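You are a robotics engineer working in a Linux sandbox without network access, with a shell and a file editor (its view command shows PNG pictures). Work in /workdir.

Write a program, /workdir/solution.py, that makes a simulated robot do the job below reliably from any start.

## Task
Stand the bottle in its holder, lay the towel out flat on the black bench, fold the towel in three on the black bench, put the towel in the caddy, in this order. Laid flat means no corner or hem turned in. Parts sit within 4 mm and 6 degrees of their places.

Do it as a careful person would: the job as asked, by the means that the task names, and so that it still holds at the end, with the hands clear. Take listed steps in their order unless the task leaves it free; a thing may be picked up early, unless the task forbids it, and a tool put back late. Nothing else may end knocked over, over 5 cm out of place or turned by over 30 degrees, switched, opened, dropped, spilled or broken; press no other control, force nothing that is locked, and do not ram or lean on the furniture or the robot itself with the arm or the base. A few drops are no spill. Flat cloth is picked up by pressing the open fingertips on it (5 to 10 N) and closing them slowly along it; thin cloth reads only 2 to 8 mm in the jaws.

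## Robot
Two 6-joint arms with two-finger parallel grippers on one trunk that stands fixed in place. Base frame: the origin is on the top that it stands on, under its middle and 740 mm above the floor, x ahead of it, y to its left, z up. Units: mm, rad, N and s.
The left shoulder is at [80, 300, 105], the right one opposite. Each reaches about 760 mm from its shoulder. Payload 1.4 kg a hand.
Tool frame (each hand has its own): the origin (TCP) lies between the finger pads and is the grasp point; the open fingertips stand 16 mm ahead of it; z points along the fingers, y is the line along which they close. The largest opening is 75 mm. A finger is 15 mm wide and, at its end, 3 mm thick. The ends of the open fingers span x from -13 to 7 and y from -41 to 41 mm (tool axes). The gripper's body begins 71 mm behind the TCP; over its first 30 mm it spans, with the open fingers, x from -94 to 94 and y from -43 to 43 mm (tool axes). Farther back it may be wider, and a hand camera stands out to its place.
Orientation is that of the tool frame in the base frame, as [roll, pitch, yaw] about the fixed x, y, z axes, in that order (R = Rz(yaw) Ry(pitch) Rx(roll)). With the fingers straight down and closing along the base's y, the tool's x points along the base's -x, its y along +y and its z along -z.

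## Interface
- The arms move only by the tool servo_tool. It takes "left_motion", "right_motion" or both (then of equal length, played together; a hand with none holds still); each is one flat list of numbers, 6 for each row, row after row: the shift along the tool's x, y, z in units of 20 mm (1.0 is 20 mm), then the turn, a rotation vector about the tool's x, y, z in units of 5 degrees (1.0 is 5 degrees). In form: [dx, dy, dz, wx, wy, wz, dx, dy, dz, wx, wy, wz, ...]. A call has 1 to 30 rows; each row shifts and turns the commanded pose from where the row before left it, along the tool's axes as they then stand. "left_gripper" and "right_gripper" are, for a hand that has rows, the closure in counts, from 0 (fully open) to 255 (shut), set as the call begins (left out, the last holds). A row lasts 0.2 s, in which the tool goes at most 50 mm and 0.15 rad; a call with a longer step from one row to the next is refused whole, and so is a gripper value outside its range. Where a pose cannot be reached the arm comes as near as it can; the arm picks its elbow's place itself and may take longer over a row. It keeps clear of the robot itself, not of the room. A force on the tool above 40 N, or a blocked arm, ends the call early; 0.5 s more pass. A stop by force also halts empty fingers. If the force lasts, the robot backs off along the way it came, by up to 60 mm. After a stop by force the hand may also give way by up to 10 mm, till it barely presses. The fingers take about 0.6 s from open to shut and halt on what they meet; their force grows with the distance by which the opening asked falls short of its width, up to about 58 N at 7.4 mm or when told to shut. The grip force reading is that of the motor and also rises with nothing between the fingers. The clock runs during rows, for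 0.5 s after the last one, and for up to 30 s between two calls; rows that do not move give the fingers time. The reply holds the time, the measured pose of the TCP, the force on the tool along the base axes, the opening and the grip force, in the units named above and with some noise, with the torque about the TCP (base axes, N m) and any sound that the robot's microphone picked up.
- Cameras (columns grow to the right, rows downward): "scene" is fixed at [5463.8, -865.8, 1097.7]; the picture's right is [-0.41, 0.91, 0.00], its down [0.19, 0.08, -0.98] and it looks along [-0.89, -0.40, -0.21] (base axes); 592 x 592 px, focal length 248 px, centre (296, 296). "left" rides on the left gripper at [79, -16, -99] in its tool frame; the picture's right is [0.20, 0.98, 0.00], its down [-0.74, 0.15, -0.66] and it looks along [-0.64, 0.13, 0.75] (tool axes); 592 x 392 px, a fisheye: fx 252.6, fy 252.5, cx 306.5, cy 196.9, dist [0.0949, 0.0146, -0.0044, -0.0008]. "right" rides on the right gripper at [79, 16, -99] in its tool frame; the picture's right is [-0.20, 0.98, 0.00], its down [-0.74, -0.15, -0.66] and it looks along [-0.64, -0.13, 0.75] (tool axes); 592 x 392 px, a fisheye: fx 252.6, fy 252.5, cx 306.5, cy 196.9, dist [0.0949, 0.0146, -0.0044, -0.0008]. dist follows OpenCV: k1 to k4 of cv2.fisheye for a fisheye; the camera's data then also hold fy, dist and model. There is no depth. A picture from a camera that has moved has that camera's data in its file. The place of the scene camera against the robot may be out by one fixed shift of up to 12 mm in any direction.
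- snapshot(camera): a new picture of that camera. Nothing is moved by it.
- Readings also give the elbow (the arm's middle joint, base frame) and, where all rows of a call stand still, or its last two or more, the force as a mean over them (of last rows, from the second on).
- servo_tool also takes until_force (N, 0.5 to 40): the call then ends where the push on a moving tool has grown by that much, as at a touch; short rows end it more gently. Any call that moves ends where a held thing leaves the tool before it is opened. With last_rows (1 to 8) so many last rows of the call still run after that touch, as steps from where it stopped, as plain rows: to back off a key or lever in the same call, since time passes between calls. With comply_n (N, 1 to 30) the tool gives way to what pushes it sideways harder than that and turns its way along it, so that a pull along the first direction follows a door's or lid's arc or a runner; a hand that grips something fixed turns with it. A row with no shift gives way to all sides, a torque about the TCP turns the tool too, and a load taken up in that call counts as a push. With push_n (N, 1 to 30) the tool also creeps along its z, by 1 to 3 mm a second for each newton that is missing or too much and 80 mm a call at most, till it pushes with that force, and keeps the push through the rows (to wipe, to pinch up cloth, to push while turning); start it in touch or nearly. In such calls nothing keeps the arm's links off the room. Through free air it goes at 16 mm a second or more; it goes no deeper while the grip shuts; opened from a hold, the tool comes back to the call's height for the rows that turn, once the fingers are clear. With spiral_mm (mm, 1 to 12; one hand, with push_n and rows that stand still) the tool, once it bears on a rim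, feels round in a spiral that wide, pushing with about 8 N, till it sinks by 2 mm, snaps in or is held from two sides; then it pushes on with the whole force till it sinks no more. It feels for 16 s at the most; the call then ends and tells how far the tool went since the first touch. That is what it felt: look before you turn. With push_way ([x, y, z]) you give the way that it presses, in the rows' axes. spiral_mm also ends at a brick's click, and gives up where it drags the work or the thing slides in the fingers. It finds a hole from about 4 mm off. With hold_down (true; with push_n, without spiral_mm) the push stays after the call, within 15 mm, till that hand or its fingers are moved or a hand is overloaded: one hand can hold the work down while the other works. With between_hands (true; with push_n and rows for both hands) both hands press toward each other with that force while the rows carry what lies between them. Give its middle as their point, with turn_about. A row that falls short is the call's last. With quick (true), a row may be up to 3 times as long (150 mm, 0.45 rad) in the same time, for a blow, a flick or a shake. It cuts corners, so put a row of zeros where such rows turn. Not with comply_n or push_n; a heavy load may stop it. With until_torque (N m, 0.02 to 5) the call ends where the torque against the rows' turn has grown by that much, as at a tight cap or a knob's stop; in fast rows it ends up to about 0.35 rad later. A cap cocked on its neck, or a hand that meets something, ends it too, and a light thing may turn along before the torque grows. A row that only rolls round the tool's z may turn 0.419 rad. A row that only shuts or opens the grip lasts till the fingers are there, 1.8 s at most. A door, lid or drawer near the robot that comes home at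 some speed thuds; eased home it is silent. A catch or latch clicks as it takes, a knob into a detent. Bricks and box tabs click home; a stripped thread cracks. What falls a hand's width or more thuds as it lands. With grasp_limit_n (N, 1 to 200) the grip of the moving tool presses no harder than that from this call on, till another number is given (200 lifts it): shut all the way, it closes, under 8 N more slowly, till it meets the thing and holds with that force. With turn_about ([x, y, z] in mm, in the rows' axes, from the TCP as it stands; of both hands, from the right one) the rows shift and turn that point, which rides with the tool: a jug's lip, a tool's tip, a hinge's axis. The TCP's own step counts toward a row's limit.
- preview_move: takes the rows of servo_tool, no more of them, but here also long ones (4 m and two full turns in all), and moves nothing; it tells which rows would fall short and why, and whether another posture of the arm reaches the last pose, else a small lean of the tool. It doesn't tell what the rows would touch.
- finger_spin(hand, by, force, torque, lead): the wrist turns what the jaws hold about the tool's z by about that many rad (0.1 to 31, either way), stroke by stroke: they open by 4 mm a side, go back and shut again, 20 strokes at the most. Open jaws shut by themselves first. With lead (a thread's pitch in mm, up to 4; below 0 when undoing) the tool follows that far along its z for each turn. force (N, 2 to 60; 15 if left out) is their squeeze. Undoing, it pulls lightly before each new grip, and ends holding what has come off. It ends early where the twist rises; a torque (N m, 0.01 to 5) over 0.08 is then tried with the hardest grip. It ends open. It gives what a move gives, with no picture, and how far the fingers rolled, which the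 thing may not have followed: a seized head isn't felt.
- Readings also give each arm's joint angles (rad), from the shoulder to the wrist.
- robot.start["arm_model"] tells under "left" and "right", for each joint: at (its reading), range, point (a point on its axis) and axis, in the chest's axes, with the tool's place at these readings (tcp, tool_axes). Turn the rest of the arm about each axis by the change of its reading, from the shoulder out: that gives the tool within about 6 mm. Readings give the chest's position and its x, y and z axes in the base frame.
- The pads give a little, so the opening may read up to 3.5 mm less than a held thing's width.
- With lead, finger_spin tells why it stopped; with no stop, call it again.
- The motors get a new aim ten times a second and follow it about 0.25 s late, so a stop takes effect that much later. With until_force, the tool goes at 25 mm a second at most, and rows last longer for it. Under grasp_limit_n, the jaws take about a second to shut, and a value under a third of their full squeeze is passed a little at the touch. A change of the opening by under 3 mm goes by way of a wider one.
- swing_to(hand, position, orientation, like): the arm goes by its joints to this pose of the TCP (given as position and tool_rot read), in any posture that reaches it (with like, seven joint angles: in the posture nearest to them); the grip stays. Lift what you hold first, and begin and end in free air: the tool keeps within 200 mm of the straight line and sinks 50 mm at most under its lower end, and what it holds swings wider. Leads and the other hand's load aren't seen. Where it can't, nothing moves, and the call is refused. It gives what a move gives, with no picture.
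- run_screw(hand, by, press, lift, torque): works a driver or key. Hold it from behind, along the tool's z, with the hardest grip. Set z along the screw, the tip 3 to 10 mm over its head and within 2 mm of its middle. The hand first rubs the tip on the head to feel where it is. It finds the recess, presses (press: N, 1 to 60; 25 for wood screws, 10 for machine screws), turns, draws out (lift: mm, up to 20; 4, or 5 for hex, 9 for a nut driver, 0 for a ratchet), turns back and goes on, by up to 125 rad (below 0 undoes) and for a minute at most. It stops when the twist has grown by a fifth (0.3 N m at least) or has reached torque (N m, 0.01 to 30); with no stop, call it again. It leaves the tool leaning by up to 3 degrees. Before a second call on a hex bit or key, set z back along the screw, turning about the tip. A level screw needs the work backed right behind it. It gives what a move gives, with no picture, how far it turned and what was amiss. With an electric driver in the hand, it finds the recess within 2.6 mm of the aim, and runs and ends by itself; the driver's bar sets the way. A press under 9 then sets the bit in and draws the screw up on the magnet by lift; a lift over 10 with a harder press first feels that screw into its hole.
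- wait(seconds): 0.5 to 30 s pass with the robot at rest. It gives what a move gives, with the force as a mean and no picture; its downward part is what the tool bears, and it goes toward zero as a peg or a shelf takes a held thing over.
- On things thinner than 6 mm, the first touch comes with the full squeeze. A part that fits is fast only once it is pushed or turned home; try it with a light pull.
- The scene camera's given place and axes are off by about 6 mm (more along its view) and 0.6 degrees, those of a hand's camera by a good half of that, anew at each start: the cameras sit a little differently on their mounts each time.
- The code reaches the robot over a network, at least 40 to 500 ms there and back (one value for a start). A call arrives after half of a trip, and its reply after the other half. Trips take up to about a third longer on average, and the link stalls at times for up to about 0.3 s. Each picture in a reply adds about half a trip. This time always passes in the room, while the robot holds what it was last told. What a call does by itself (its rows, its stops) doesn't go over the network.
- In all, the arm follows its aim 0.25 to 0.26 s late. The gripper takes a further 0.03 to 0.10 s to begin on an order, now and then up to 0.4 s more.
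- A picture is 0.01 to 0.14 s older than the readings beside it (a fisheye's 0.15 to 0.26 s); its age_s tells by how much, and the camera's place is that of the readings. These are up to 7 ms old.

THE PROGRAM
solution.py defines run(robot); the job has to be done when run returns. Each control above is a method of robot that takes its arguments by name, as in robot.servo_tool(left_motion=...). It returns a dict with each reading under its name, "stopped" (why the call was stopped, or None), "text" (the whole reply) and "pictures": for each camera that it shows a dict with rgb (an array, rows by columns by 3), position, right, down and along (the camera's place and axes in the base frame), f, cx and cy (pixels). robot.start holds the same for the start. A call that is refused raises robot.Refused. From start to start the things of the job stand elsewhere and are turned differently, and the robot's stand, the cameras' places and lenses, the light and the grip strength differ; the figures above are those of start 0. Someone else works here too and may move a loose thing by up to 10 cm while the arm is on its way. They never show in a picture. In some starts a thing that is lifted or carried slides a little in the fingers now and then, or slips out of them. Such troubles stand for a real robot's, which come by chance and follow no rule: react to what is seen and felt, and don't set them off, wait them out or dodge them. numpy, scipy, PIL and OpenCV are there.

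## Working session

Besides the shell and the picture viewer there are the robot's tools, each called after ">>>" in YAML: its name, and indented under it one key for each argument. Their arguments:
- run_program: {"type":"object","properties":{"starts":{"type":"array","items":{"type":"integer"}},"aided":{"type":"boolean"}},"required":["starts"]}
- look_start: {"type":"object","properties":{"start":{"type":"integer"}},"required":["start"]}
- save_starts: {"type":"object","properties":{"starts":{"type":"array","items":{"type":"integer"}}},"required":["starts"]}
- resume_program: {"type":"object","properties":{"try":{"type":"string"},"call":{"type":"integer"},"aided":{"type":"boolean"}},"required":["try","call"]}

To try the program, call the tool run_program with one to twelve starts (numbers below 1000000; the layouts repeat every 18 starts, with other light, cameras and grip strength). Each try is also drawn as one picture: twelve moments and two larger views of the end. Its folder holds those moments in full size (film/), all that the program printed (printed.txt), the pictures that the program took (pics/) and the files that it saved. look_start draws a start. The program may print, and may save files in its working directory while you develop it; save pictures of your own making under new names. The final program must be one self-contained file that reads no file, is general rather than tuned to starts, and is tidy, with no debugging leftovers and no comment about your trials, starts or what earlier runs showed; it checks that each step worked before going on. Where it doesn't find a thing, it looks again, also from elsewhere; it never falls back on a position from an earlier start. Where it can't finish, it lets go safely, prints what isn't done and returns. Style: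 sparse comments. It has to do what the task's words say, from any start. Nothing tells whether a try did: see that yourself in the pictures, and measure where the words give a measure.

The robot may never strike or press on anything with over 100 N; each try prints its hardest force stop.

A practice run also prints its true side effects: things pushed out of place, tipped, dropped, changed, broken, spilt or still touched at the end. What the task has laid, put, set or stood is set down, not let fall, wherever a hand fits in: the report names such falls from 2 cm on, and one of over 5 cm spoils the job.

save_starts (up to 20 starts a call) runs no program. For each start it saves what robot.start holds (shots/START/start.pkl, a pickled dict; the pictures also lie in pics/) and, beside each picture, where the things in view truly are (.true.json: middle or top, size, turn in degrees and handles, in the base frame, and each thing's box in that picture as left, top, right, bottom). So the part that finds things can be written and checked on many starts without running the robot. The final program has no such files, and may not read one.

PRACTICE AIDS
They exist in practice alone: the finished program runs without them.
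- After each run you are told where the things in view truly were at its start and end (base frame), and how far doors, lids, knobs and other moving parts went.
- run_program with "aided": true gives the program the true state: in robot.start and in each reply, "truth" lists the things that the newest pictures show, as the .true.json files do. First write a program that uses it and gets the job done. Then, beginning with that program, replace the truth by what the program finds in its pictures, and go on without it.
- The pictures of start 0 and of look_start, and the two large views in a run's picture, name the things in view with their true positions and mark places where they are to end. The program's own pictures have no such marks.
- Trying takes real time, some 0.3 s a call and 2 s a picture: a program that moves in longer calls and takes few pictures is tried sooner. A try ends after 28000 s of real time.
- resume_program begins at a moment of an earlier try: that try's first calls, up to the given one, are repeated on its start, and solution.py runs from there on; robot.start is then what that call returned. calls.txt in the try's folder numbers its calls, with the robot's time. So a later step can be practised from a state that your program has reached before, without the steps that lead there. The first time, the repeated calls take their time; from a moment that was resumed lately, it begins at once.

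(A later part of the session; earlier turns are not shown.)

View /workdir/pics/ov0.png

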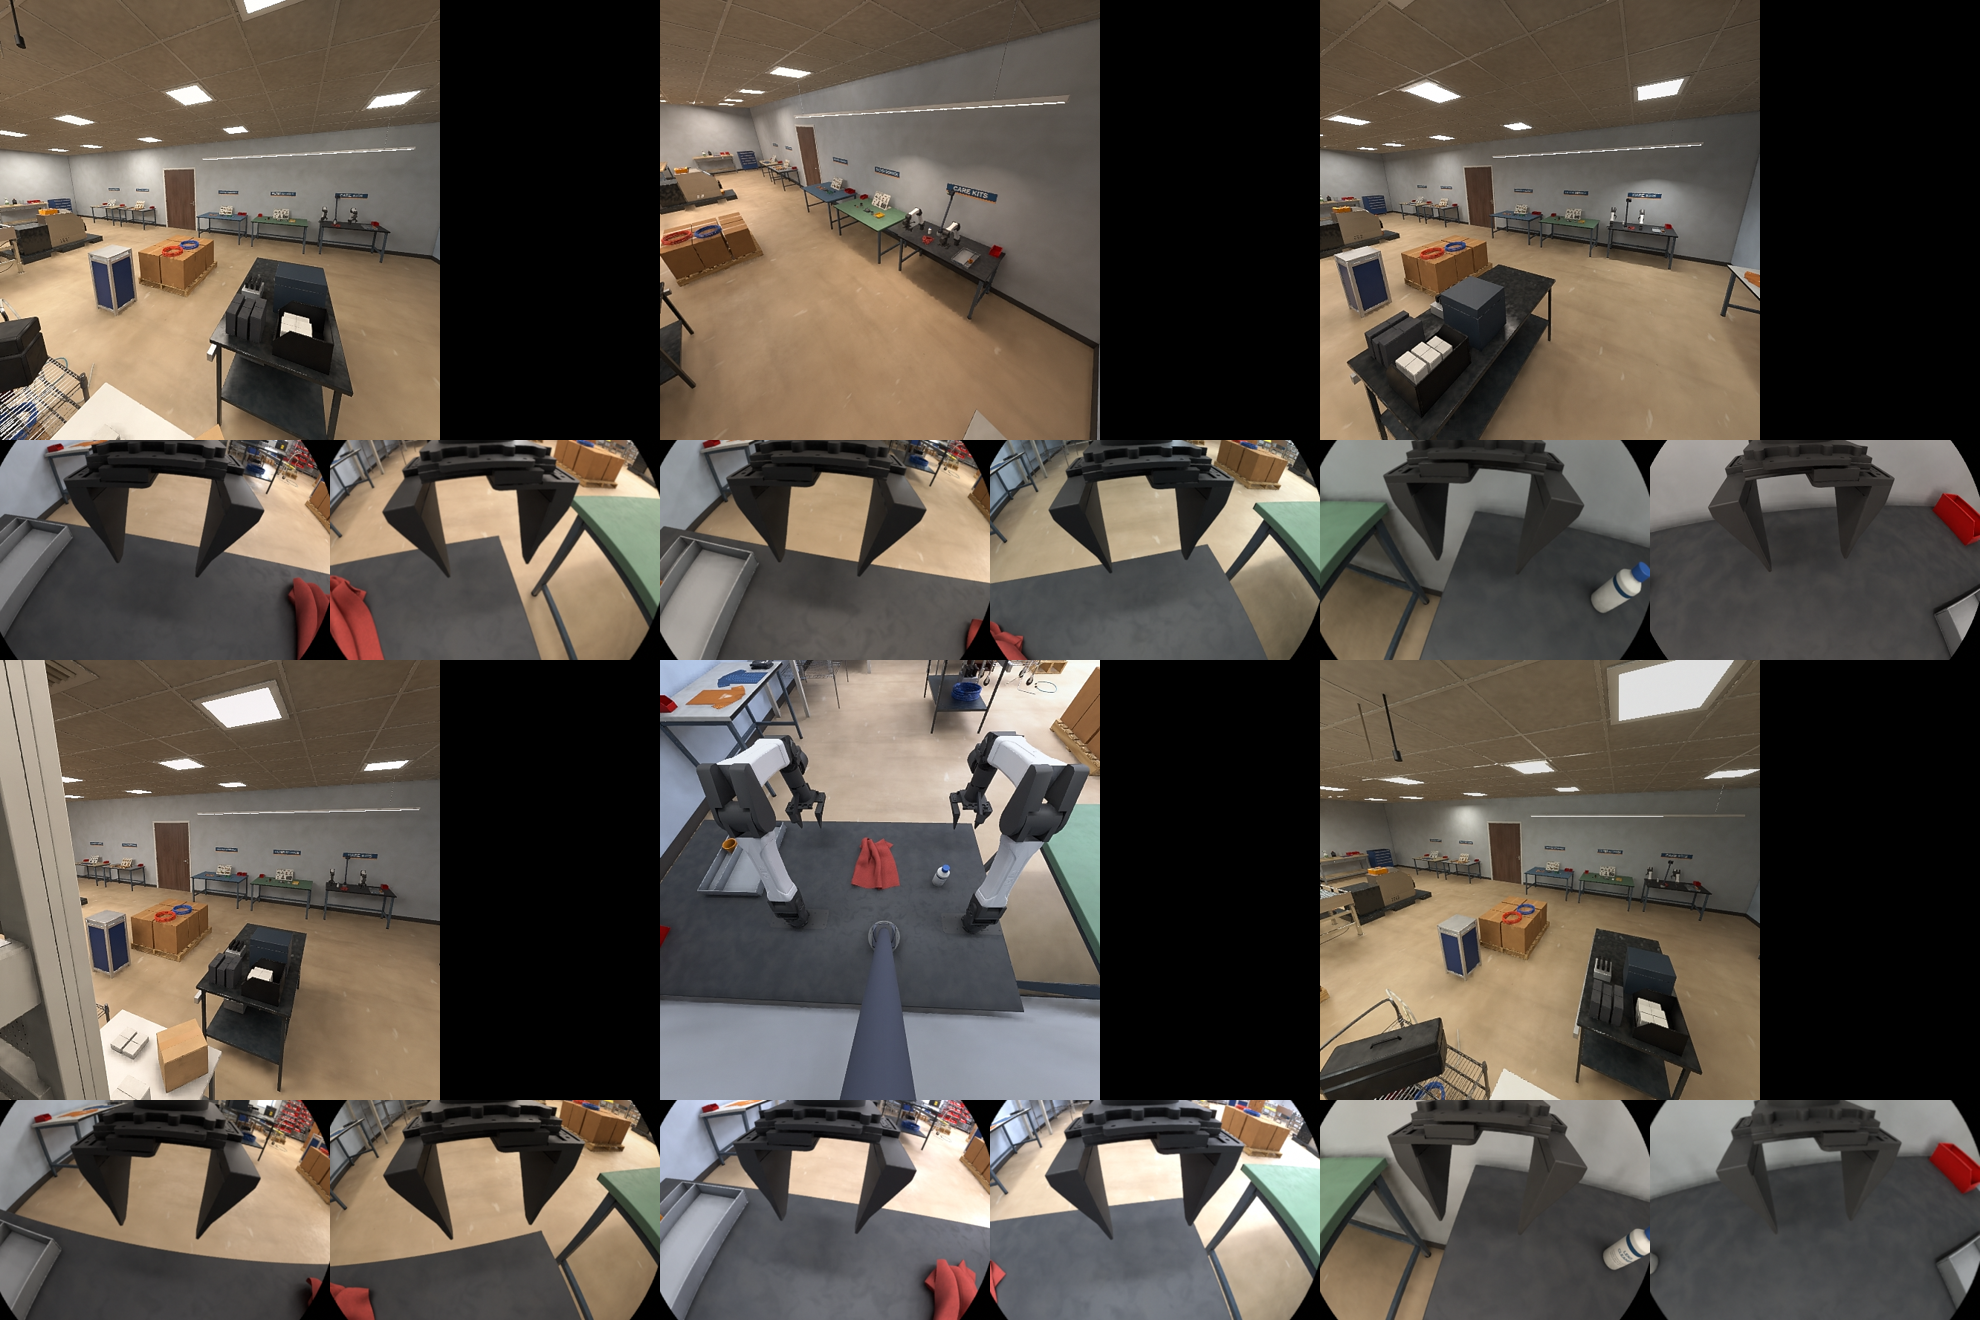

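View /workdir/pics/ov1.png

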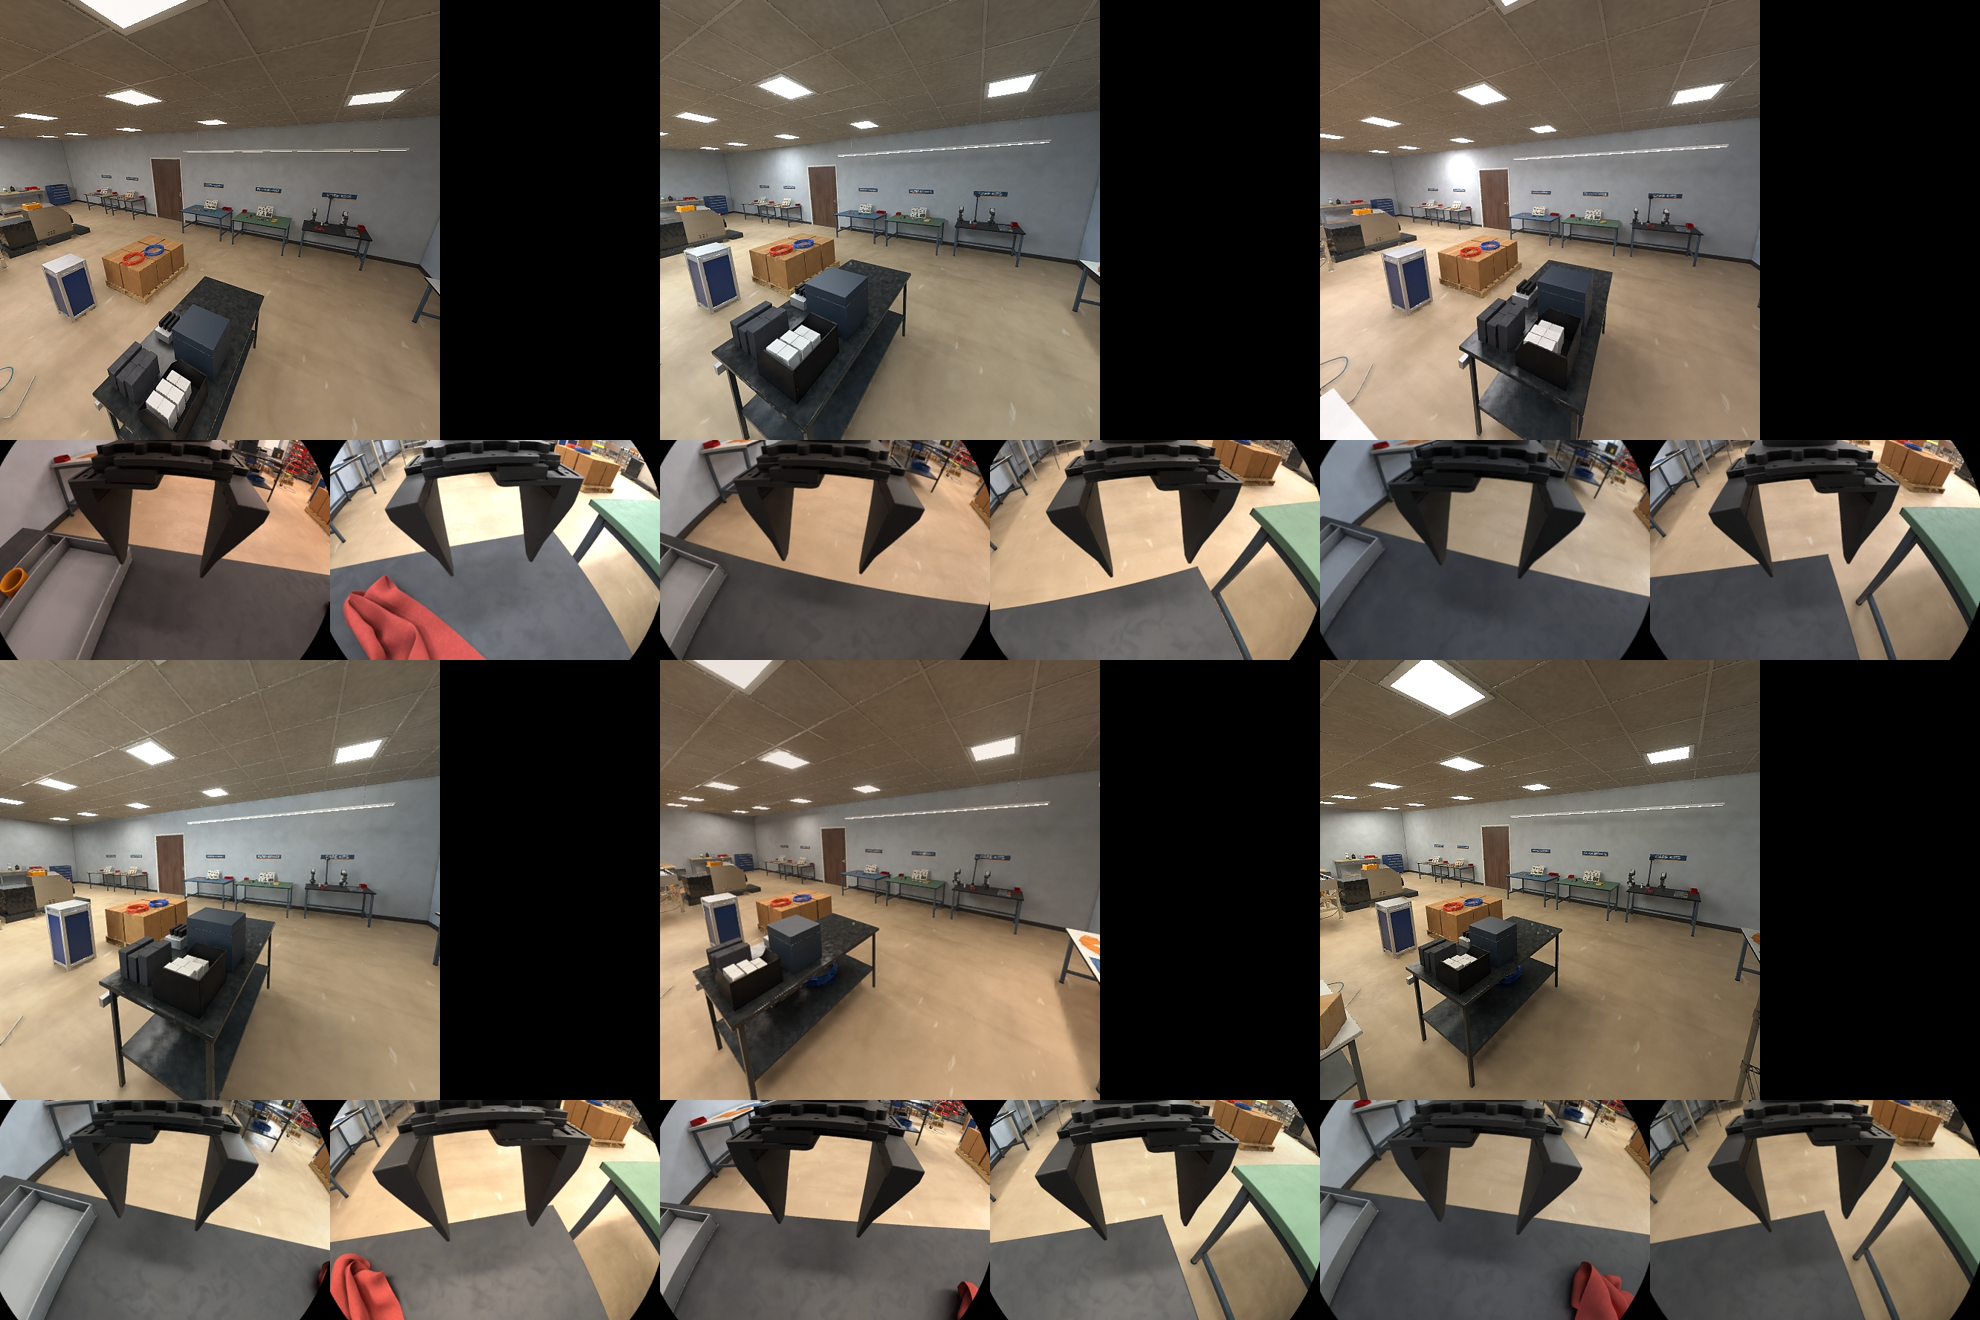

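View /workdir/shots/4/pics/000_scene.png

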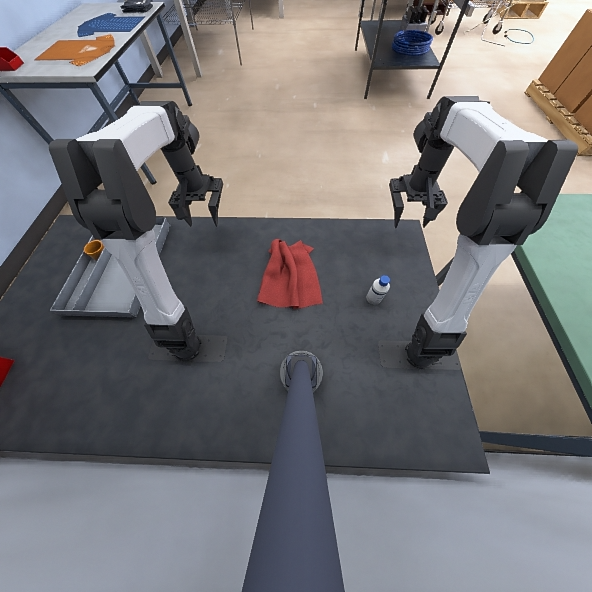

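>>> look_start:
  start: 4

```text
clock: 0.0
left_position: [396.0, 295.7, 115.3]
left_tool_rot: [-3.135, -0.019, -3.14]
left_ft_force: [-0.4, 0.3, -0.1]
left_torque: [0.0, 0.01, -0.02]
left_gripper_width: 74.9
left_gripper_force: 0.0
left_joint angles: [0.007, 0.442, 0.0, 1.326, 1.395, 1.564, 0.01]
left_elbow: [192.3, 297.9, 345.2]
right_position: [396.4, -295.6, 121.3]
right_tool_rot: [3.135, -0.031, 3.14]
right_ft_force: [0.5, -0.2, 0.0]
right_torque: [-0.02, -0.01, 0.03]
right_gripper_width: 74.8
right_gripper_force: 0.0
right_joint angles: [0.009, 0.457, 0.0, 1.283, 1.433, 1.564, 0.01]
right_elbow: [197.7, -298.1, 343.3]
chest position: [-0.1, 0.0, 105.0]
chest axes: [[1.0, 0.0, 0.0], [0.0, 1.0, 0.0], [0.0, 0.0, 1.0]]
head pan, tilt: [0.033, 1.093]
pictures: runs/003_start4/pics/000_scene.png, runs/003_start4/pics/000_right.png, runs/003_start4/pics/000_left.png
```

View /workdir/runs/003_start4/pics/000_scene.png

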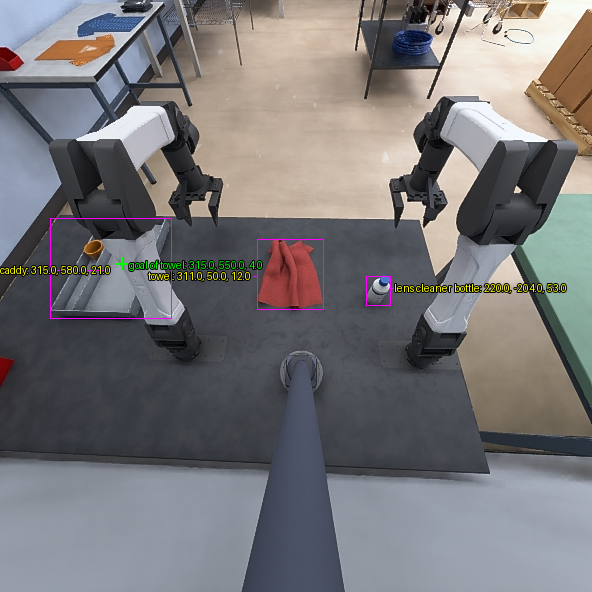

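```bash
cd /workdir; python3 -c "
import pickle,json
for i in range(18):
    d=pickle.load(open(f'shots/{i}/start.pkl','rb'))
    p=d['pictures']
    print(i,[k for k in d if 'head' in k], [ (c,p[c]['rgb'].shape,p[c]['f'],p[c]['cx'],p[c]['cy'],p[c].get('dist'),p[c]['position']) for c in ('left','right')])
"; cat shots/4/pics/000_scene.true.json; ls runs/*
```

```text
0 [] [('left', (392, 592, 3), 252.6, 306.5, 196.9, array([ 0.0949,  0.0146, -0.0044, -0.0008]), array([318.1, 279.7, 217.4])), ('right', (392, 592, 3), 252.6, 306.5, 196.9, array([ 0.0949,  0.0146, -0.0044, -0.0008]), array([ 320.8, -279.5,  223.3]))]
1 [] [('left', (392, 592, 3), 252.6, 306.5, 196.9, array([ 0.0949,  0.0146, -0.0044, -0.0008]), array([320.2, 279.5, 221. ])), ('right', (392, 592, 3), 252.6, 306.5, 196.9, array([ 0.0949,  0.0146, -0.0044, -0.0008]), array([ 320.7, -279.5,  223.2]))]
2 [] [('left', (392, 592, 3), 252.6, 306.5, 196.9, array([ 0.0949,  0.0146, -0.0044, -0.0008]), array([318.5, 280.8, 218. ])), ('right', (392, 592, 3), 252.6, 306.5, 196.9, array([ 0.0949,  0.0146, -0.0044, -0.0008]), array([ 321.7, -281.4,  222.6]))]
3 [] [('left', (392, 592, 3), 252.6, 306.5, 196.9, array([ 0.0949,  0.0146, -0.0044, -0.0008]), array([320.2, 280.9, 222.9])), ('right', (392, 592, 3), 252.6, 306.5, 196.9, array([ 0.0949,  0.0146, -0.0044, -0.0008]), array([ 320.3, -280.5,  226. ]))]
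4 ['head pan, tilt'] [('left', (392, 592, 3), 252.6, 306.5, 196.9, array([ 0.0949,  0.0146, -0.0044, -0.0008]), array([318.3, 279.4, 217. ])), ('right', (392, 592, 3), 252.6, 306.5, 196.9, array([ 0.0949,  0.0146, -0.0044, -0.0008]), array([ 321.3, -278.8,  223.8]))]
5 [] [('left', (392, 592, 3), 252.6, 306.5, 196.9, array([ 0.0949,  0.0146, -0.0044, -0.0008]), array([318.9, 279.6, 213.2])), ('right', (392, 592, 3), 252.6, 306.5, 196.9, array([ 0.0949,  0.0146, -0.0044, -0.0008]), array([ 321.6, -278.8,  221.7]))]
6 [] [('left', (392, 592, 3), 252.6, 306.5, 196.9, array([ 0.0949,  0.0146, -0.0044, -0.0008]), array([320.6, 280.6, 222.8])), ('right', (392, 592, 3), 252.6, 306.5, 196.9, array([ 0.0949,  0.0146, -0.0044, -0.0008]), array([ 320.2, -282.3,  225.5]))]
7 [] [('left', (392, 592, 3), 252.6, 306.5, 196.9, array([ 0.0949,  0.0146, -0.0044, -0.0008]), array([320. , 279.9, 217. ])), ('right', (392, 592, 3), 252.6, 306.5, 196.9, array([ 0.0949,  0.0146, -0.0044, -0.0008]), array([ 320. , -281.8,  222.8]))]
8 [] [('left', (392, 592, 3), 252.6, 306.5, 196.9, array([ 0.0949,  0.0146, -0.0044, -0.0008]), array([317.8, 280.5, 217.6])), ('right', (392, 592, 3), 252.6, 306.5, 196.9, array([ 0.0949,  0.0146, -0.0044, -0.0008]), array([ 322.3, -280. ,  222.9]))]
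9 [] [('left', (392, 592, 3), 252.6, 306.5, 196.9, array([ 0.0949,  0.0146, -0.0044, -0.0008]), array([320.1, 279.3, 216.3])), ('right', (392, 592, 3), 252.6, 306.5, 196.9, array([ 0.0949,  0.0146, -0.0044, -0.0008]), array([ 320.5, -279.4,  222.9]))]
10 [] [('left', (392, 592, 3), 252.6, 306.5, 196.9, array([ 0.0949,  0.0146, -0.0044, -0.0008]), array([318.2, 280.5, 217.1])), ('right', (392, 592, 3), 252.6, 306.5, 196.9, array([ 0.0949,  0.0146, -0.0044, -0.0008]), array([ 321.7, -280.5,  222.8]))]
11 [] [('left', (392, 592, 3), 252.6, 306.5, 196.9, array([ 0.0949,  0.0146, -0.0044, -0.0008]), array([320.2, 281. , 209.5])), ('right', (392, 592, 3), 252.6, 306.5, 196.9, array([ 0.0949,  0.0146, -0.0044, -0.0008]), array([ 321.3, -281.2,  222.9]))]
12 [] [('left', (392, 592, 3), 252.6, 306.5, 196.9, array([ 0.0949,  0.0146, -0.0044, -0.0008]), array([319.2, 280.7, 217.5])), ('right', (392, 592, 3), 252.6, 306.5, 196.9, array([ 0.0949,  0.0146, -0.0044, -0.0008]), array([ 321.7, -280.1,  224. ]))]
13 [] [('left', (392, 592, 3), 252.6, 306.5, 196.9, array([ 0.0949,  0.0146, -0.0044, -0.0008]), array([319.9, 279.4, 217. ])), ('right', (392, 592, 3), 252.6, 306.5, 196.9, array([ 0.0949,  0.0146, -0.0044, -0.0008]), array([ 320.1, -279.5,  223.5]))]
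14 [] [('left', (392, 592, 3), 252.6, 306.5, 196.9, array([ 0.0949,  0.0146, -0.0044, -0.0008]), array([319.2, 280.6, 216.6])), ('right', (392, 592, 3), 252.6, 306.5, 196.9, array([ 0.0949,  0.0146, -0.0044, -0.0008]), array([ 321.7, -280.9,  222.7]))]
15 [] [('left', (392, 592, 3), 252.6, 306.5, 196.9, array([ 0.0949,  0.0146, -0.0044, -0.0008]), array([318.9, 280.2, 211.8])), ('right', (392, 592, 3), 252.6, 306.5, 196.9, array([ 0.0949,  0.0146, -0.0044, -0.0008]), array([ 329.5, -278.4,  222.8]))]
16 [] [('left', (392, 592, 3), 252.6, 306.5, 196.9, array([ 0.0949,  0.0146, -0.0044, -0.0008]), array([320.7, 280.6, 217.6])), ('right', (392, 592, 3), 252.6, 306.5, 196.9, array([ 0.0949,  0.0146, -0.0044, -0.0008]), array([ 321.3, -281.3,  222.8]))]
17 [] [('left', (392, 592, 3), 252.6, 306.5, 196.9, array([ 0.0949,  0.0146, -0.0044, -0.0008]), array([318.3, 280.8, 216.6])), ('right', (392, 592, 3), 252.6, 306.5, 196.9, array([ 0.0949,  0.0146, -0.0044, -0.0008]), array([ 321.8, -279.9,  222.9]))]
{"time_s": 0.0, "things": [{"name": "lens cleaner bottle", "centre": [220.0, -204.0, 53.0], "size": [42.0, 42.0, 106.0], "yaw": -42.0, "tilt": 0, "foot_top_z": [0.0, 106.0], "box": [366, 276, 390, 305]}, {"name": "towel", "centre": [311.0, 50.0, 12.0], "corners": [[397.0, -31.0, 1.0], [403.0, 99.0, 30.0], [196.0, 131.0, 10.0], [199.0, -56.0, 1.0]], "top_z": 45.0, "own_corners": [[397.0, -31.0, 1.0], [381.0, 57.0, 1.0], [199.0, 90.0, 1.0], [199.0, -56.0, 1.0]], "lies_open": 0.4, "box": [257, 239, 323, 309]}, {"name": "black bench", "top": [175.0, 250.0, 0.0], "size": [1280.0, 700.0], "yaw": 90.0}, {"name": "caddy", "top": [315.0, 550.0, 4.0], "size": [153.0, 344.0], "yaw": 90.0}, {"name": "caddy", "centre": [315.0, 580.0, 21.0], "size": [220.0, 350.0, 42.0], "yaw": 90.0, "tilt":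 0, "foot_top_z": [0.0, 42.0], "box": [50, 218, 171, 318]}]}runs/002_start1:
pics

runs/003_start4:
pics
```

```bash
mkdir -p /workdir/dev && cd /workdir/dev && cat > kin.py <<'EOF'
import numpy as np, pickle
from scipy.spatial.transform import Rotation as Rot
from scipy.optimize import least_squares
def rotv(v): return Rot.from_rotvec(v).as_matrix()
class Kin:
    def __init__(s, m, chest=(0,0,105.)):
        idx=[0,1,3,4,5,6]
        s.q0=np.array(m['at'])[idx]; s.lim=np.array(m['range'])[idx]
        s.p=np.array(m['point'])[idx]+chest; s.a=np.array(m['axis'])[idx]; s.a/=np.linalg.norm(s.a,axis=1)[:,None]
        s.t=np.array(m['tcp'])+chest; s.R=Rot.from_matrix(np.array(m['tool_axes']).T).as_matrix()
    def fk(s,q,full=False):
        R=np.eye(3); t=np.zeros(3); P=[];A=[]
        for i in range(6):
            P.append(R@s.p[i]+t);A.append(R@s.a[i])
            Ri=rotv(s.a[i]*(q[i]-s.q0[i]))
            t=R@(s.p[i]-Ri@s.p[i])+t; R=R@Ri
        if full: return R@s.t+t,R@s.R,np.array(P),np.array(A)
        return R@s.t+t,R@s.R
    def ik(s,p,R,q=None):
        q=s.q0.copy() if q is None else q.copy()
        for it in range(60):
            t,Rt,P,A=s.fk(q,True)
            e=np.r_[p-t,200*Rot.from_matrix(R@Rt.T).as_rotvec()]
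            if np.linalg.norm(e)<0.05: break
            J=np.vstack([np.cross(A,t-P).T,200*A.T])
            dq=np.linalg.solve(J.T@J+50*np.eye(6),J.T@e)
            dq*=min(1,0.4/np.abs(dq).max())
            q=np.clip(q+dq,s.lim[:,0],s.lim[:,1])
        return q,np.linalg.norm(e)
DOWN=np.diag([-1.,1,-1])
def ori(yaw=0,lean=0,side=0):
    return rotv([0,0,np.radians(yaw)])@rotv([0,-np.radians(lean),0])@rotv([np.radians(side),0,0])@DOWN
if __name__=='__main__':
    d=pickle.load(open('../shots/0/start.pkl','rb'))
    k=Kin(d['arm_model']['left'])
    for lean in (-30,-15,0,20,40,60):
        print('lean',lean)
        for z in (450,400,350,300,250,200,150,100,50,15):
            print('%4d'%z,''.join('#' if k.ik(np.array([60+r,300,z]),ori(0,lean))[1]<1 else '.' for r in range(0,800,20)))
        print('    ',''.join('%-5d'%r for r in range(0,800,100)))
EOF
python3 kin.py
```

```text
lean -30
 450 ........................................
 400 ........................................
 350 ........................................
 300 ........................................
 250 ........................................
 200 ........................................
 150 ........................................
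 100 ...#####................................
  50 ##############..........................
  15 ###############.........................
     0    100  200  300  400  500  600  700  
lean -15
 450 ........................................
 400 ........................................
 350 ........................................
 300 ........................................
 250 ........................................
 200 ........................................
 150 ........................................
 100 ..#############.........................
  50 ###################.....................
  15 ####################....................
     0    100  200  300  400  500  600  700  
lean 0
 450 ........................................
 400 ........................................
 350 ........................................
 300 ........................................
 250 ........................................
 200 ........................................
 150 .....#############......................
 100 ..###################...................
  50 #######################.................
  15 ########################................
     0    100  200  300  400  500  600  700  
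lean 20
 450 ........................................
 400 ........................................
 350 ........................................
 300 ........................................
 250 ..........########......................
 200 ......#################.................
 150 ...######################...............
 100 ..#########################.............
  50 .###########################............
  15 .###########################............
     0    100  200  300  400  500  600  700  
lean 40
 450 ........................................
 400 ........................................
 350 .............#####......................
 300 .......#################................
 250 .....#####################..............
 200 ...#########################............
 150 ..############################..........
 100 ..#############################.........
  50 .....###########################........
  15 ......###########################.......
     0    100  200  300  400  500  600  700  
lean 60
 450 ..............##........................
 400 .......################.................
 350 ....#######################.............
 300 ...###########################..........
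 250 ..##############################........
 200 ..###############################.......
 150 ......#############################.....
 100 ........############################....
  50 .........###########################....
  15 .............#######################....
     0    100  200  300  400  500  600  700  
```

```bash
cd /workdir/dev && cat > view_search.py <<'EOF'
from kin import *
d=pickle.load(open('../shots/0/start.pkl','rb'))
k=Kin(d['arm_model']['left'])
cp=np.array([79,-16,-99.]); C=np.array([[0.20,0.98,0],[-.74,.15,-.66],[-.64,.13,.75]]).T
C=Rot.from_matrix(C).as_matrix()
def proj(P,t,R):
    c=t+R@cp; Q=(P-c)@(R@C)
    r=np.hypot(Q[:,0],Q[:,1]); th=np.arctan2(r,Q[:,2]); D=[0.0949,0.0146,-0.0044,-0.0008]
    td=th*(1+D[0]*th**2+D[1]*th**4+D[2]*th**6+D[3]*th**8)
    td[th>1.4]=10
    return 306.5+252.6*td*Q[:,0]/r,196.9+252.6*td*Q[:,1]/r,c
import cv2
def vis(u,v):
    ok=(u>5)&(u<587)&(v>3)&(v<388)&(np.hypot(u-306,v-197)<300)
    g=(v>300)&(u>140)&(u<480)
    f1=(v>145)&(u<243)&(u>240-(v-145)*1.0)
    f2=(v>168)&(u>360)&(u<385+(v-168)*0.7)
    return ok&~g&~f1&~f2
rng=np.random.default_rng(0)
def search(xs,ys,name):
    X,Y=np.meshgrid(xs,ys); P=np.c_[X.ravel(),Y.ravel(),0*X.ravel()]
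    def sc(q):
        t,R=k.fk(q)
        if t[2]<170: return -1
        u,v,c=proj(P,t,R)
        D=c-P; dist=np.linalg.norm(D,axis=1)
        w=D[:,2]/dist
        return np.mean(vis(u,v)*w**1.5)
    best=[]
    lo,hi=k.lim[:,0]+0.08,k.lim[:,1]-0.08
    for i in range(6000):
        q=rng.uniform(lo,hi); q[0]=rng.uniform(-1.5,1.5); q[3]=rng.uniform(0.8,hi[3])
        best.append((sc(q),q))
    best.sort(key=lambda a:-a[0])
    for s,q in best[:5]:
        for i in range(1200):
            q2=np.clip(q+rng.normal(size=6)*0.1*rng.random(),lo,hi); s2=sc(q2)
            if s2>s: s,q=s2,q2
        t,R=k.fk(q); u,v,c=proj(P,t,R)
        print(name,round(s,3),vis(u,v).mean().round(2),q.round(2),t.round(),c.round(),(R@C)[:,2].round(2),R[:,2].round(2))
search(np.linspace(50,450,11),np.linspace(-220,220,11),'towel')
search(np.linspace(90,490,11),np.linspace(450,750,11),'caddy')
EOF
python3 view_search.py
```

```text
towel 0.836 0.94 [ 0.28 -0.15  1.15  1.46  1.12  1.66] [306. 115. 393.] [241. 105. 503.] [ 0.51  0.11 -0.86] [ 0.43 -0.57 -0.7 ]
towel 0.834 0.93 [ 0.47 -0.14  1.19  1.46  1.29  1.89] [295.  83. 370.] [245.  64. 486.] [ 0.39  0.18 -0.9 ] [ 0.38 -0.51 -0.77]
towel 0.825 0.9 [ 0.63 -0.14  0.85  1.44  1.44  1.86] [264.  73. 473.] [175.  67. 564.] [ 0.7   0.08 -0.71] [ 0.59 -0.59 -0.55]
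towel 0.831 0.95 [ 0.23 -0.21  1.27  1.45  1.05  1.62] [293. 122. 377.] [234. 117. 490.] [ 0.46  0.07 -0.88] [ 0.38 -0.6  -0.7 ]
towel 0.827 0.93 [ 0.27 -0.16  1.15  1.46  1.1   1.65] [299. 114. 398.] [233. 108. 507.] [ 0.52  0.08 -0.85] [ 0.43 -0.59 -0.68]
caddy 0.899 0.99 [-1.1   0.09  0.61  1.45  1.33  1.52] [290. 566. 468.] [296. 462. 541.] [-0.09  0.82 -0.57] [ 0.58  0.61 -0.53]
caddy 0.892 0.98 [-0.28 -0.04  1.15  1.45  1.97 -1.98] [352. 488. 363.] [292. 507. 475.] [ 0.47 -0.18 -0.86] [ 0.38  0.51 -0.77]
caddy 0.904 0.99 [-1.15  0.1   0.56  1.46  1.27  1.54] [281. 570. 482.] [285. 465. 555.] [-0.07  0.82 -0.57] [ 0.6   0.62 -0.5 ]
caddy 0.885 0.99 [-1.73 -0.33  1.17  1.46  1.29  1.95] [103. 565. 428.] [149. 516. 536.] [-0.39  0.36 -0.85] [ 0.16  0.76 -0.64]
caddy 0.889 0.98 [-1.2  -0.02  0.96  1.25  1.2   1.49] [281. 587. 436.] [283. 486. 513.] [-0.05  0.8  -0.6 ] [ 0.61  0.58 -0.54]
```

```bash
cd /workdir/dev && cat > t1.py <<'EOF'
LOG=[]
def rec(tag,r):
    LOG.append((tag,r)); print(tag, r['text'].replace('\n',' | ')[:900]); return r
def run(robot):
    try: go(robot)
    finally: pickle.dump(LOG,open('log.pkl','wb'))
def go(robot):
    s=rec('start',robot.start)
    K={h:Kin(s['arm_model'][h]) for h in('left','right')}
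    for i in range(2): rec('zero',robot.servo_tool(left_motion=[0]*6,right_motion=[0]*6))
    rec('up',robot.servo_tool(left_motion=[0,0,-1,0,0,0],right_motion=[0,0,-1,0,0,0]))
    rec('dn',robot.servo_tool(left_motion=[0,0,1,0,0,0],right_motion=[0,0,1,0,0,0]))
    rec('up',robot.servo_tool(left_motion=[0,0,-1,0,0,0],right_motion=[0,0,-1,0,0,0]))
    rec('dn',robot.servo_tool(left_motion=[0,0,1,0,0,0],right_motion=[0,0,1,0,0,0]))
    def sw(h,q):
        t,R=K[h].fk(np.array(q)); q=list(q); q.insert(2,0.)
        print('target',t,Rot.from_matrix(R).as_euler('xyz'))
        rec('swing',robot.swing_to(hand=h,position=list(t),orientation=list(Rot.from_matrix(R).as_euler('xyz')),like=q))
        rec('zero',robot.servo_tool(**{h+'_motion':[0]*12}))
        rec('snap',robot.snapshot(camera=h))
    sw('left',[-0.28,-0.04,1.15,1.45,1.97,-1.95])
    sw('left',[0.28,-0.15,1.15,1.46,1.12,1.66])
    sw('left',[0,0.2,1.3,1.2,1.57,0])
    sw('right',[0.28,-0.15,1.15,1.46,1.12,1.66])
    print(robot.preview_move(right_motion=[0,0,-5,0,0,0])['text'])
EOF
(sed '/^if __name__/,$d' kin.py; cat t1.py) > ../solution.py
```

```text
(no output)
```

>>> run_program:
  starts: [4]
  aided: true

```text
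start 4: the program ran to its end; ended at 22 s after 19 calls; force stops 0; side effects: none; picture: runs/004_start4/film.png
truly, at the start (base frame, mm): lens cleaner bottle middle [220.0, -204.0, 53.0], turned -42.0 degrees; towel middle [311.0, 50.0, 12.0], its own corners [[397.0, -31.0, 1.0], [381.0, 57.0, 1.0], [199.0, 90.0, 1.0], [199.0, -56.0, 1.0]], 40% lying open; black bench top [175.0, 250.0, 0.0], turned 90.0 degrees; caddy top [315.0, 550.0, 4.0], turned 90.0 degrees; caddy middle [315.0, 580.0, 21.0], turned 90.0 degrees
truly, at the end (base frame, mm): lens cleaner bottle middle [220.0, -204.0, 53.0], turned -42.0 degrees; towel middle [311.0, 50.0, 12.0], its own corners [[397.0, -31.0, 1.0], [381.0, 57.0, 1.0], [199.0, 90.0, 1.0], [199.0, -56.0, 1.0]], 40% lying open; black bench top [175.0, 250.0, 0.0], turned 90.0 degrees; caddy top [315.0, 550.0, 4.0], turned 90.0 degrees; caddy middle [315.0, 580.0, 21.0], turned 90.0 degrees
t_force: [0.7, -0.4, 0.9] | right_mean force: [1.82, 0.14, 0.68] | right_torque: [0.03, 0.04, -0.03] | right_gripper_width: 74.8 | right_gripper_force: 0.0 | right_joint angles: [0.009, 0.457, 0.0, 1.283, 1.435, 1.564, 0.01] | right_elbow: [192.9, -299.6, 340.8] | left joints allow a turn about the tool's z of: [2.094, -2.094] | chest position: [-0.1, 0.0, 105.0] | chest axes: [[1.0, 0.0, 0.0], [0.0, 1.0, 0.0], [0.0, 0.0, 1.0]] | head pan, tilt: [0.033, 
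snap taken
target [ 304.15984905 -113.31451368  392.51840691] [ 2.43452262 -0.4039973   2.07464187]
swing clock: 19.9 | left_position: [435.2, 299.3, 208.6] | left_tool_rot: [-3.14, 0.45, -3.141] | left_ft_force: [-0.2, -0.9, 1.1] | left_torque: [0.01, 0.02, -0.02] | left_gripper_width: 74.9 | left_gripper_force: 0.0 | left_joint angles: [0.002, 0.195, 0.0, 1.293, 1.204, 1.569, 0.0] | left_elbow: [131.3, 297.6, 364.6] | right_position: [305.8, -114.5, 393.1] | right_tool_rot: [2.426, -0.4, 2.073] | right_ft_force: [-0.1, -1.6, 0.2] | right_torque: [-0.06, -0.05, 0.03] | right_gripper_width: 74.8 | right_gripper_force: 0.0 | right_joint angles: [0.276, -0.154, 0.0, 1.154, 1.45, 1.122, 1.66] | right_elbow: [38.4, -305.3, 364.0] | chest position: [-0.1, 0.0, 105.0] | chest axes: [[1.0, -0.0001, 0.0], [0.0001, 1.0, 0.0], [0.0, 0.0, 1.0]] | head pan, tilt: [0.033, 1.093]
zero clock: 21.2 | left_position: [435.2, 299.3, 208.5] | left_tool_rot: [-3.14, 0.45, -3.141] | left_ft_force: [-0.5, -0.1, 0.8] | left_mean force: [0.21, -0.35, 1.6] | left_torque: [-0.01, 0.02, 0.02] | left_gripper_width: 74.9 | left_gripper_force: 0.0 | left_joint angles: [0.002, 0.195, 0.0, 1.293, 1.204, 1.569, 0.0] | left_elbow: [131.3, 297.6, 364.6] | right_position: [305.5, -114.2, 393.1] | right_tool_rot: [2.426, -0.4, 2.073] | right_ft_force: [-0.8, -1.6, -3.0] | right_mean force: [-0.75, -1.54, -2.58] | right_torque: [0.03, -0.07, 0.01] | right_gripper_width: 74.8 | right_gripper_force: 0.0 | right_joint angles: [0.278, -0.154, 0.0, 1.154, 1.45, 1.122, 1.66] | right_elbow: [38.0, -303.6, 366.7] | right joints allow a turn about the tool's z of: [0.349, -0.524] | chest position: [-0.1, 0.0, 105.0] | chest axes: [[1.0, 0.0, 0.0], [0.0, 1.0, 0.0], [0.0, 0.0, 1.0]] | head pan, tilt: [0
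snap taken
right hand would fall short: row 1 (row 1: joint 4 at its end (1 is at the shoulder); short by 85.0 mm and 0.0 rad; no clear posture reaches the last pose from here; it does with the tool turned by [0.454, -0.244, 0.07] rad about the base axes)
```

```bash
cd /workdir; ls -R runs/004_start4 | head -60; cat runs/004_start4/calls.txt; python3 -c "
import pickle
L=pickle.load(open('runs/004_start4/log.pkl','rb'))
for t,r in L:
    print(t,{k:v for k,v in r.items() if k in('clock','left_position','right_position','left_tool_rot','right_tool_rot','left_ft_force')},list(r.get('pictures',{})))
print(L[1][1].keys()); print(L[9][1].keys()); print(L[9][1]['truth'])
"; grep target runs/004_start4/printed.txt
```

```text
runs/004_start4:
calls.txt
film
film.png
log.pkl
pics
printed.txt
solution.py

runs/004_start4/film:
00_0s.png
01_0s.png
02_5s.png
03_5s.png
04_5s.png
05_13s.png
06_13s.png
07_18s.png
08_18s.png
09_18s.png
10_22s.png
11_22s.png

runs/004_start4/pics:
000_left.json
000_left.png
000_right.json
000_right.png
000_scene.json
000_scene.png
010_left.json
010_left.png
014_left.json
014_left.png
017_left.json
017_left.png
021_right.json
021_right.png
1 1.0 s servo_tool
2 2.0 s servo_tool
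3 3.1 s servo_tool
4 4.2 s servo_tool
5 5.3 s servo_tool
6 6.4 s servo_tool
7 8.2 s swing_to
8 9.6 s servo_tool
9 10.0 s snapshot
10 12.6 s swing_to
11 13.8 s servo_tool
12 14.2 s snapshot
13 16.2 s swing_to
14 17.5 s servo_tool
15 18.0 s snapshot
16 19.9 s swing_to
17 21.2 s servo_tool
18 21.5 s snapshot
19 22.1 s preview_move
start {'clock': 0.0, 'left_position': [396.0, 295.7, 115.3], 'left_tool_rot': [-3.135, -0.019, -3.14], 'left_ft_force': [-0.4, 0.3, -0.1], 'right_position': [396.4, -295.6, 121.3], 'right_tool_rot': [3.135, -0.031, 3.14]} ['scene', 'right', 'left']
zero {'clock': 1.0, 'left_position': [396.0, 295.5, 115.3], 'left_tool_rot': [-3.135, -0.019, -3.14], 'left_ft_force': [-0.3, -1.1, -0.5], 'right_position': [396.4, -295.4, 121.3], 'right_tool_rot': [3.135, -0.031, 3.14]} []
zero {'clock': 2.0, 'left_position': [396.0, 295.5, 115.3], 'left_tool_rot': [-3.135, -0.019, -3.14], 'left_ft_force': [-0.6, -0.1, 0.0], 'right_position': [396.4, -295.4, 121.3], 'right_tool_rot': [3.135, -0.031, 3.14]} []
up {'clock': 3.1, 'left_position': [396.1, 295.1, 136.8], 'left_tool_rot': [-3.134, -0.012, -3.141], 'left_ft_force': [-6.5, -0.3, -2.4], 'right_position': [395.0, -295.4, 141.3], 'right_tool_rot': [3.135, -0.029, 3.14]} []
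dn {'clock': 4.2, 'left_position': [396.3, 294.6, 116.6], 'left_tool_rot': [-3.134, -0.019, -3.142], 'left_ft_force': [4.0, 0.2, 1.2], 'right_position': [396.0, -294.9, 121.9], 'right_tool_rot': [3.134, -0.033, 3.141]} []
up {'clock': 5.3, 'left_position': [394.6, 295.0, 135.1], 'left_tool_rot': [-3.134, -0.021, -3.142], 'left_ft_force': [-7.5, 0.4, -3.8], 'right_position': [395.3, -294.5, 140.5], 'right_tool_rot': [3.135, -0.028, -3.142]} []
dn {'clock': 6.4, 'left_position': [397.0, 294.7, 119.0], 'left_tool_rot': [-3.135, -0.014, -3.141], 'left_ft_force': [5.3, 0.2, 2.4], 'right_position': [397.2, -296.0, 122.1], 'right_tool_rot': [3.135, -0.03, 3.138]} []
swing {'clock': 8.2, 'left_position': [353.5, 489.4, 360.4], 'left_tool_rot': [2.672, -0.52, 1.72], 'left_ft_force': [-4.9, -1.1, -7.7], 'right_position': [396.5, -295.6, 121.2], 'right_tool_rot': [3.135, -0.031, 3.14]} []
zero {'clock': 9.6, 'left_position': [353.0, 489.4, 361.2], 'left_tool_rot': [2.672, -0.52, 1.717], 'left_ft_force': [-0.6, -0.3, -2.6], 'right_position': [396.5, -295.6, 121.2], 'right_tool_rot': [3.135, -0.031, 3.14]} []
snap {} ['left']
swing {'clock': 12.6, 'left_position': [307.3, 114.7, 390.8], 'left_tool_rot': [-2.438, -0.398, -2.065], 'left_ft_force': [2.5, 1.0, 3.2], 'right_position': [396.4, -295.6, 121.1], 'right_tool_rot': [3.135, -0.033, 3.14]} []
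zero {'clock': 13.8, 'left_position': [307.3, 114.8, 390.7], 'left_tool_rot': [-2.438, -0.398, -2.065], 'left_ft_force': [1.1, 0.8, 0.3], 'right_position': [396.3, -295.6, 121.1], 'right_tool_rot': [3.135, -0.033, 3.14]} []
snap {} ['left']
swing {'clock': 16.2, 'left_position': [435.3, 299.3, 209.3], 'left_tool_rot': [-3.138, 0.452, -3.141], 'left_ft_force': [-4.5, -0.4, -2.7], 'right_position': [396.3, -295.6, 121.1], 'right_tool_rot': [3.135, -0.033, 3.14]} []
zero {'clock': 17.5, 'left_position': [435.3, 299.2, 208.8], 'left_tool_rot': [-3.138, 0.45, -3.141], 'left_ft_force': [-0.8, 0.6, 0.8], 'right_position': [396.3, -295.6, 121.0], 'right_tool_rot': [3.135, -0.033, 3.14]} []
snap {} ['left']
swing {'clock': 19.9, 'left_position': [435.2, 299.3, 208.6], 'left_tool_rot': [-3.14, 0.45, -3.141], 'left_ft_force': [-0.2, -0.9, 1.1], 'right_position': [305.8, -114.5, 393.1], 'right_tool_rot': [2.426, -0.4, 2.073]} []
zero {'clock': 21.2, 'left_position': [435.2, 299.3, 208.5], 'left_tool_rot': [-3.14, 0.45, -3.141], 'left_ft_force': [-0.5, -0.1, 0.8], 'right_position': [305.5, -114.2, 393.1], 'right_tool_rot': [2.426, -0.4, 2.073]} []
snap {} ['right']
dict_keys(['stopped', 'text', 'clock', 'left_position', 'left_tool_rot', 'left_ft_force', 'left_mean force', 'left_torque', 'left_gripper_width', 'left_gripper_force', 'left_joint angles', 'left_elbow', 'right_position', 'right_tool_rot', 'right_ft_force', 'right_mean force', 'right_torque', 'right_gripper_width', 'right_gripper_force', 'right_joint angles', 'right_elbow', "left joints allow a turn about the tool's z of", "right joints allow a turn about the tool's z of", 'chest position', 'chest axes', 'head pan, tilt', 'truth', 'pictures'])
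dict_keys(['stopped', 'text', 'taken', 'truth', 'pictures'])
[{'name': 'lens cleaner bottle', 'centre': [220.0, -204.0, 53.0], 'size': [42.0, 42.0, 106.0], 'yaw': -42.0, 'tilt': 0, 'foot_top_z': [0.0, 106.0]}, {'name': 'towel', 'centre': [311.0, 50.0, 12.0], 'corners': [[397.0, -31.0, 1.0], [403.0, 99.0, 30.0], [196.0, 131.0, 10.0], [199.0, -56.0, 1.0]], 'top_z': 45.0, 'own_corners': [[397.0, -31.0, 1.0], [381.0, 57.0, 1.0], [199.0, 90.0, 1.0], [199.0, -56.0, 1.0]], 'lies_open': 0.4}, {'name': 'black bench', 'top': [175.0, 250.0, 0.0], 'size': [1280.0, 700.0], 'yaw': 90.0}, {'name': 'caddy', 'top': [315.0, 550.0, 4.0], 'size': [153.0, 344.0], 'yaw': 90.0}, {'name': 'caddy', 'centre': [315.0, 580.0, 21.0], 'size': [220.0, 350.0, 42.0], 'yaw': 90.0, 'tilt': 0, 'foot_top_z': [0.0, 42.0]}]
target [350.68565926 490.02671841 363.82661744] [ 2.67244022 -0.52942094  1.72195449]
target [304.13456607 113.36820343 392.52139052] [-2.43427997 -0.40400261 -2.07483921]
target [435.50288672 299.85688734 204.89461062] [-3.14077073  0.44172502 -3.14156387]
target [ 304.15984905 -113.31451368  392.51840691] [ 2.43452262 -0.4039973   2.07464187]
```

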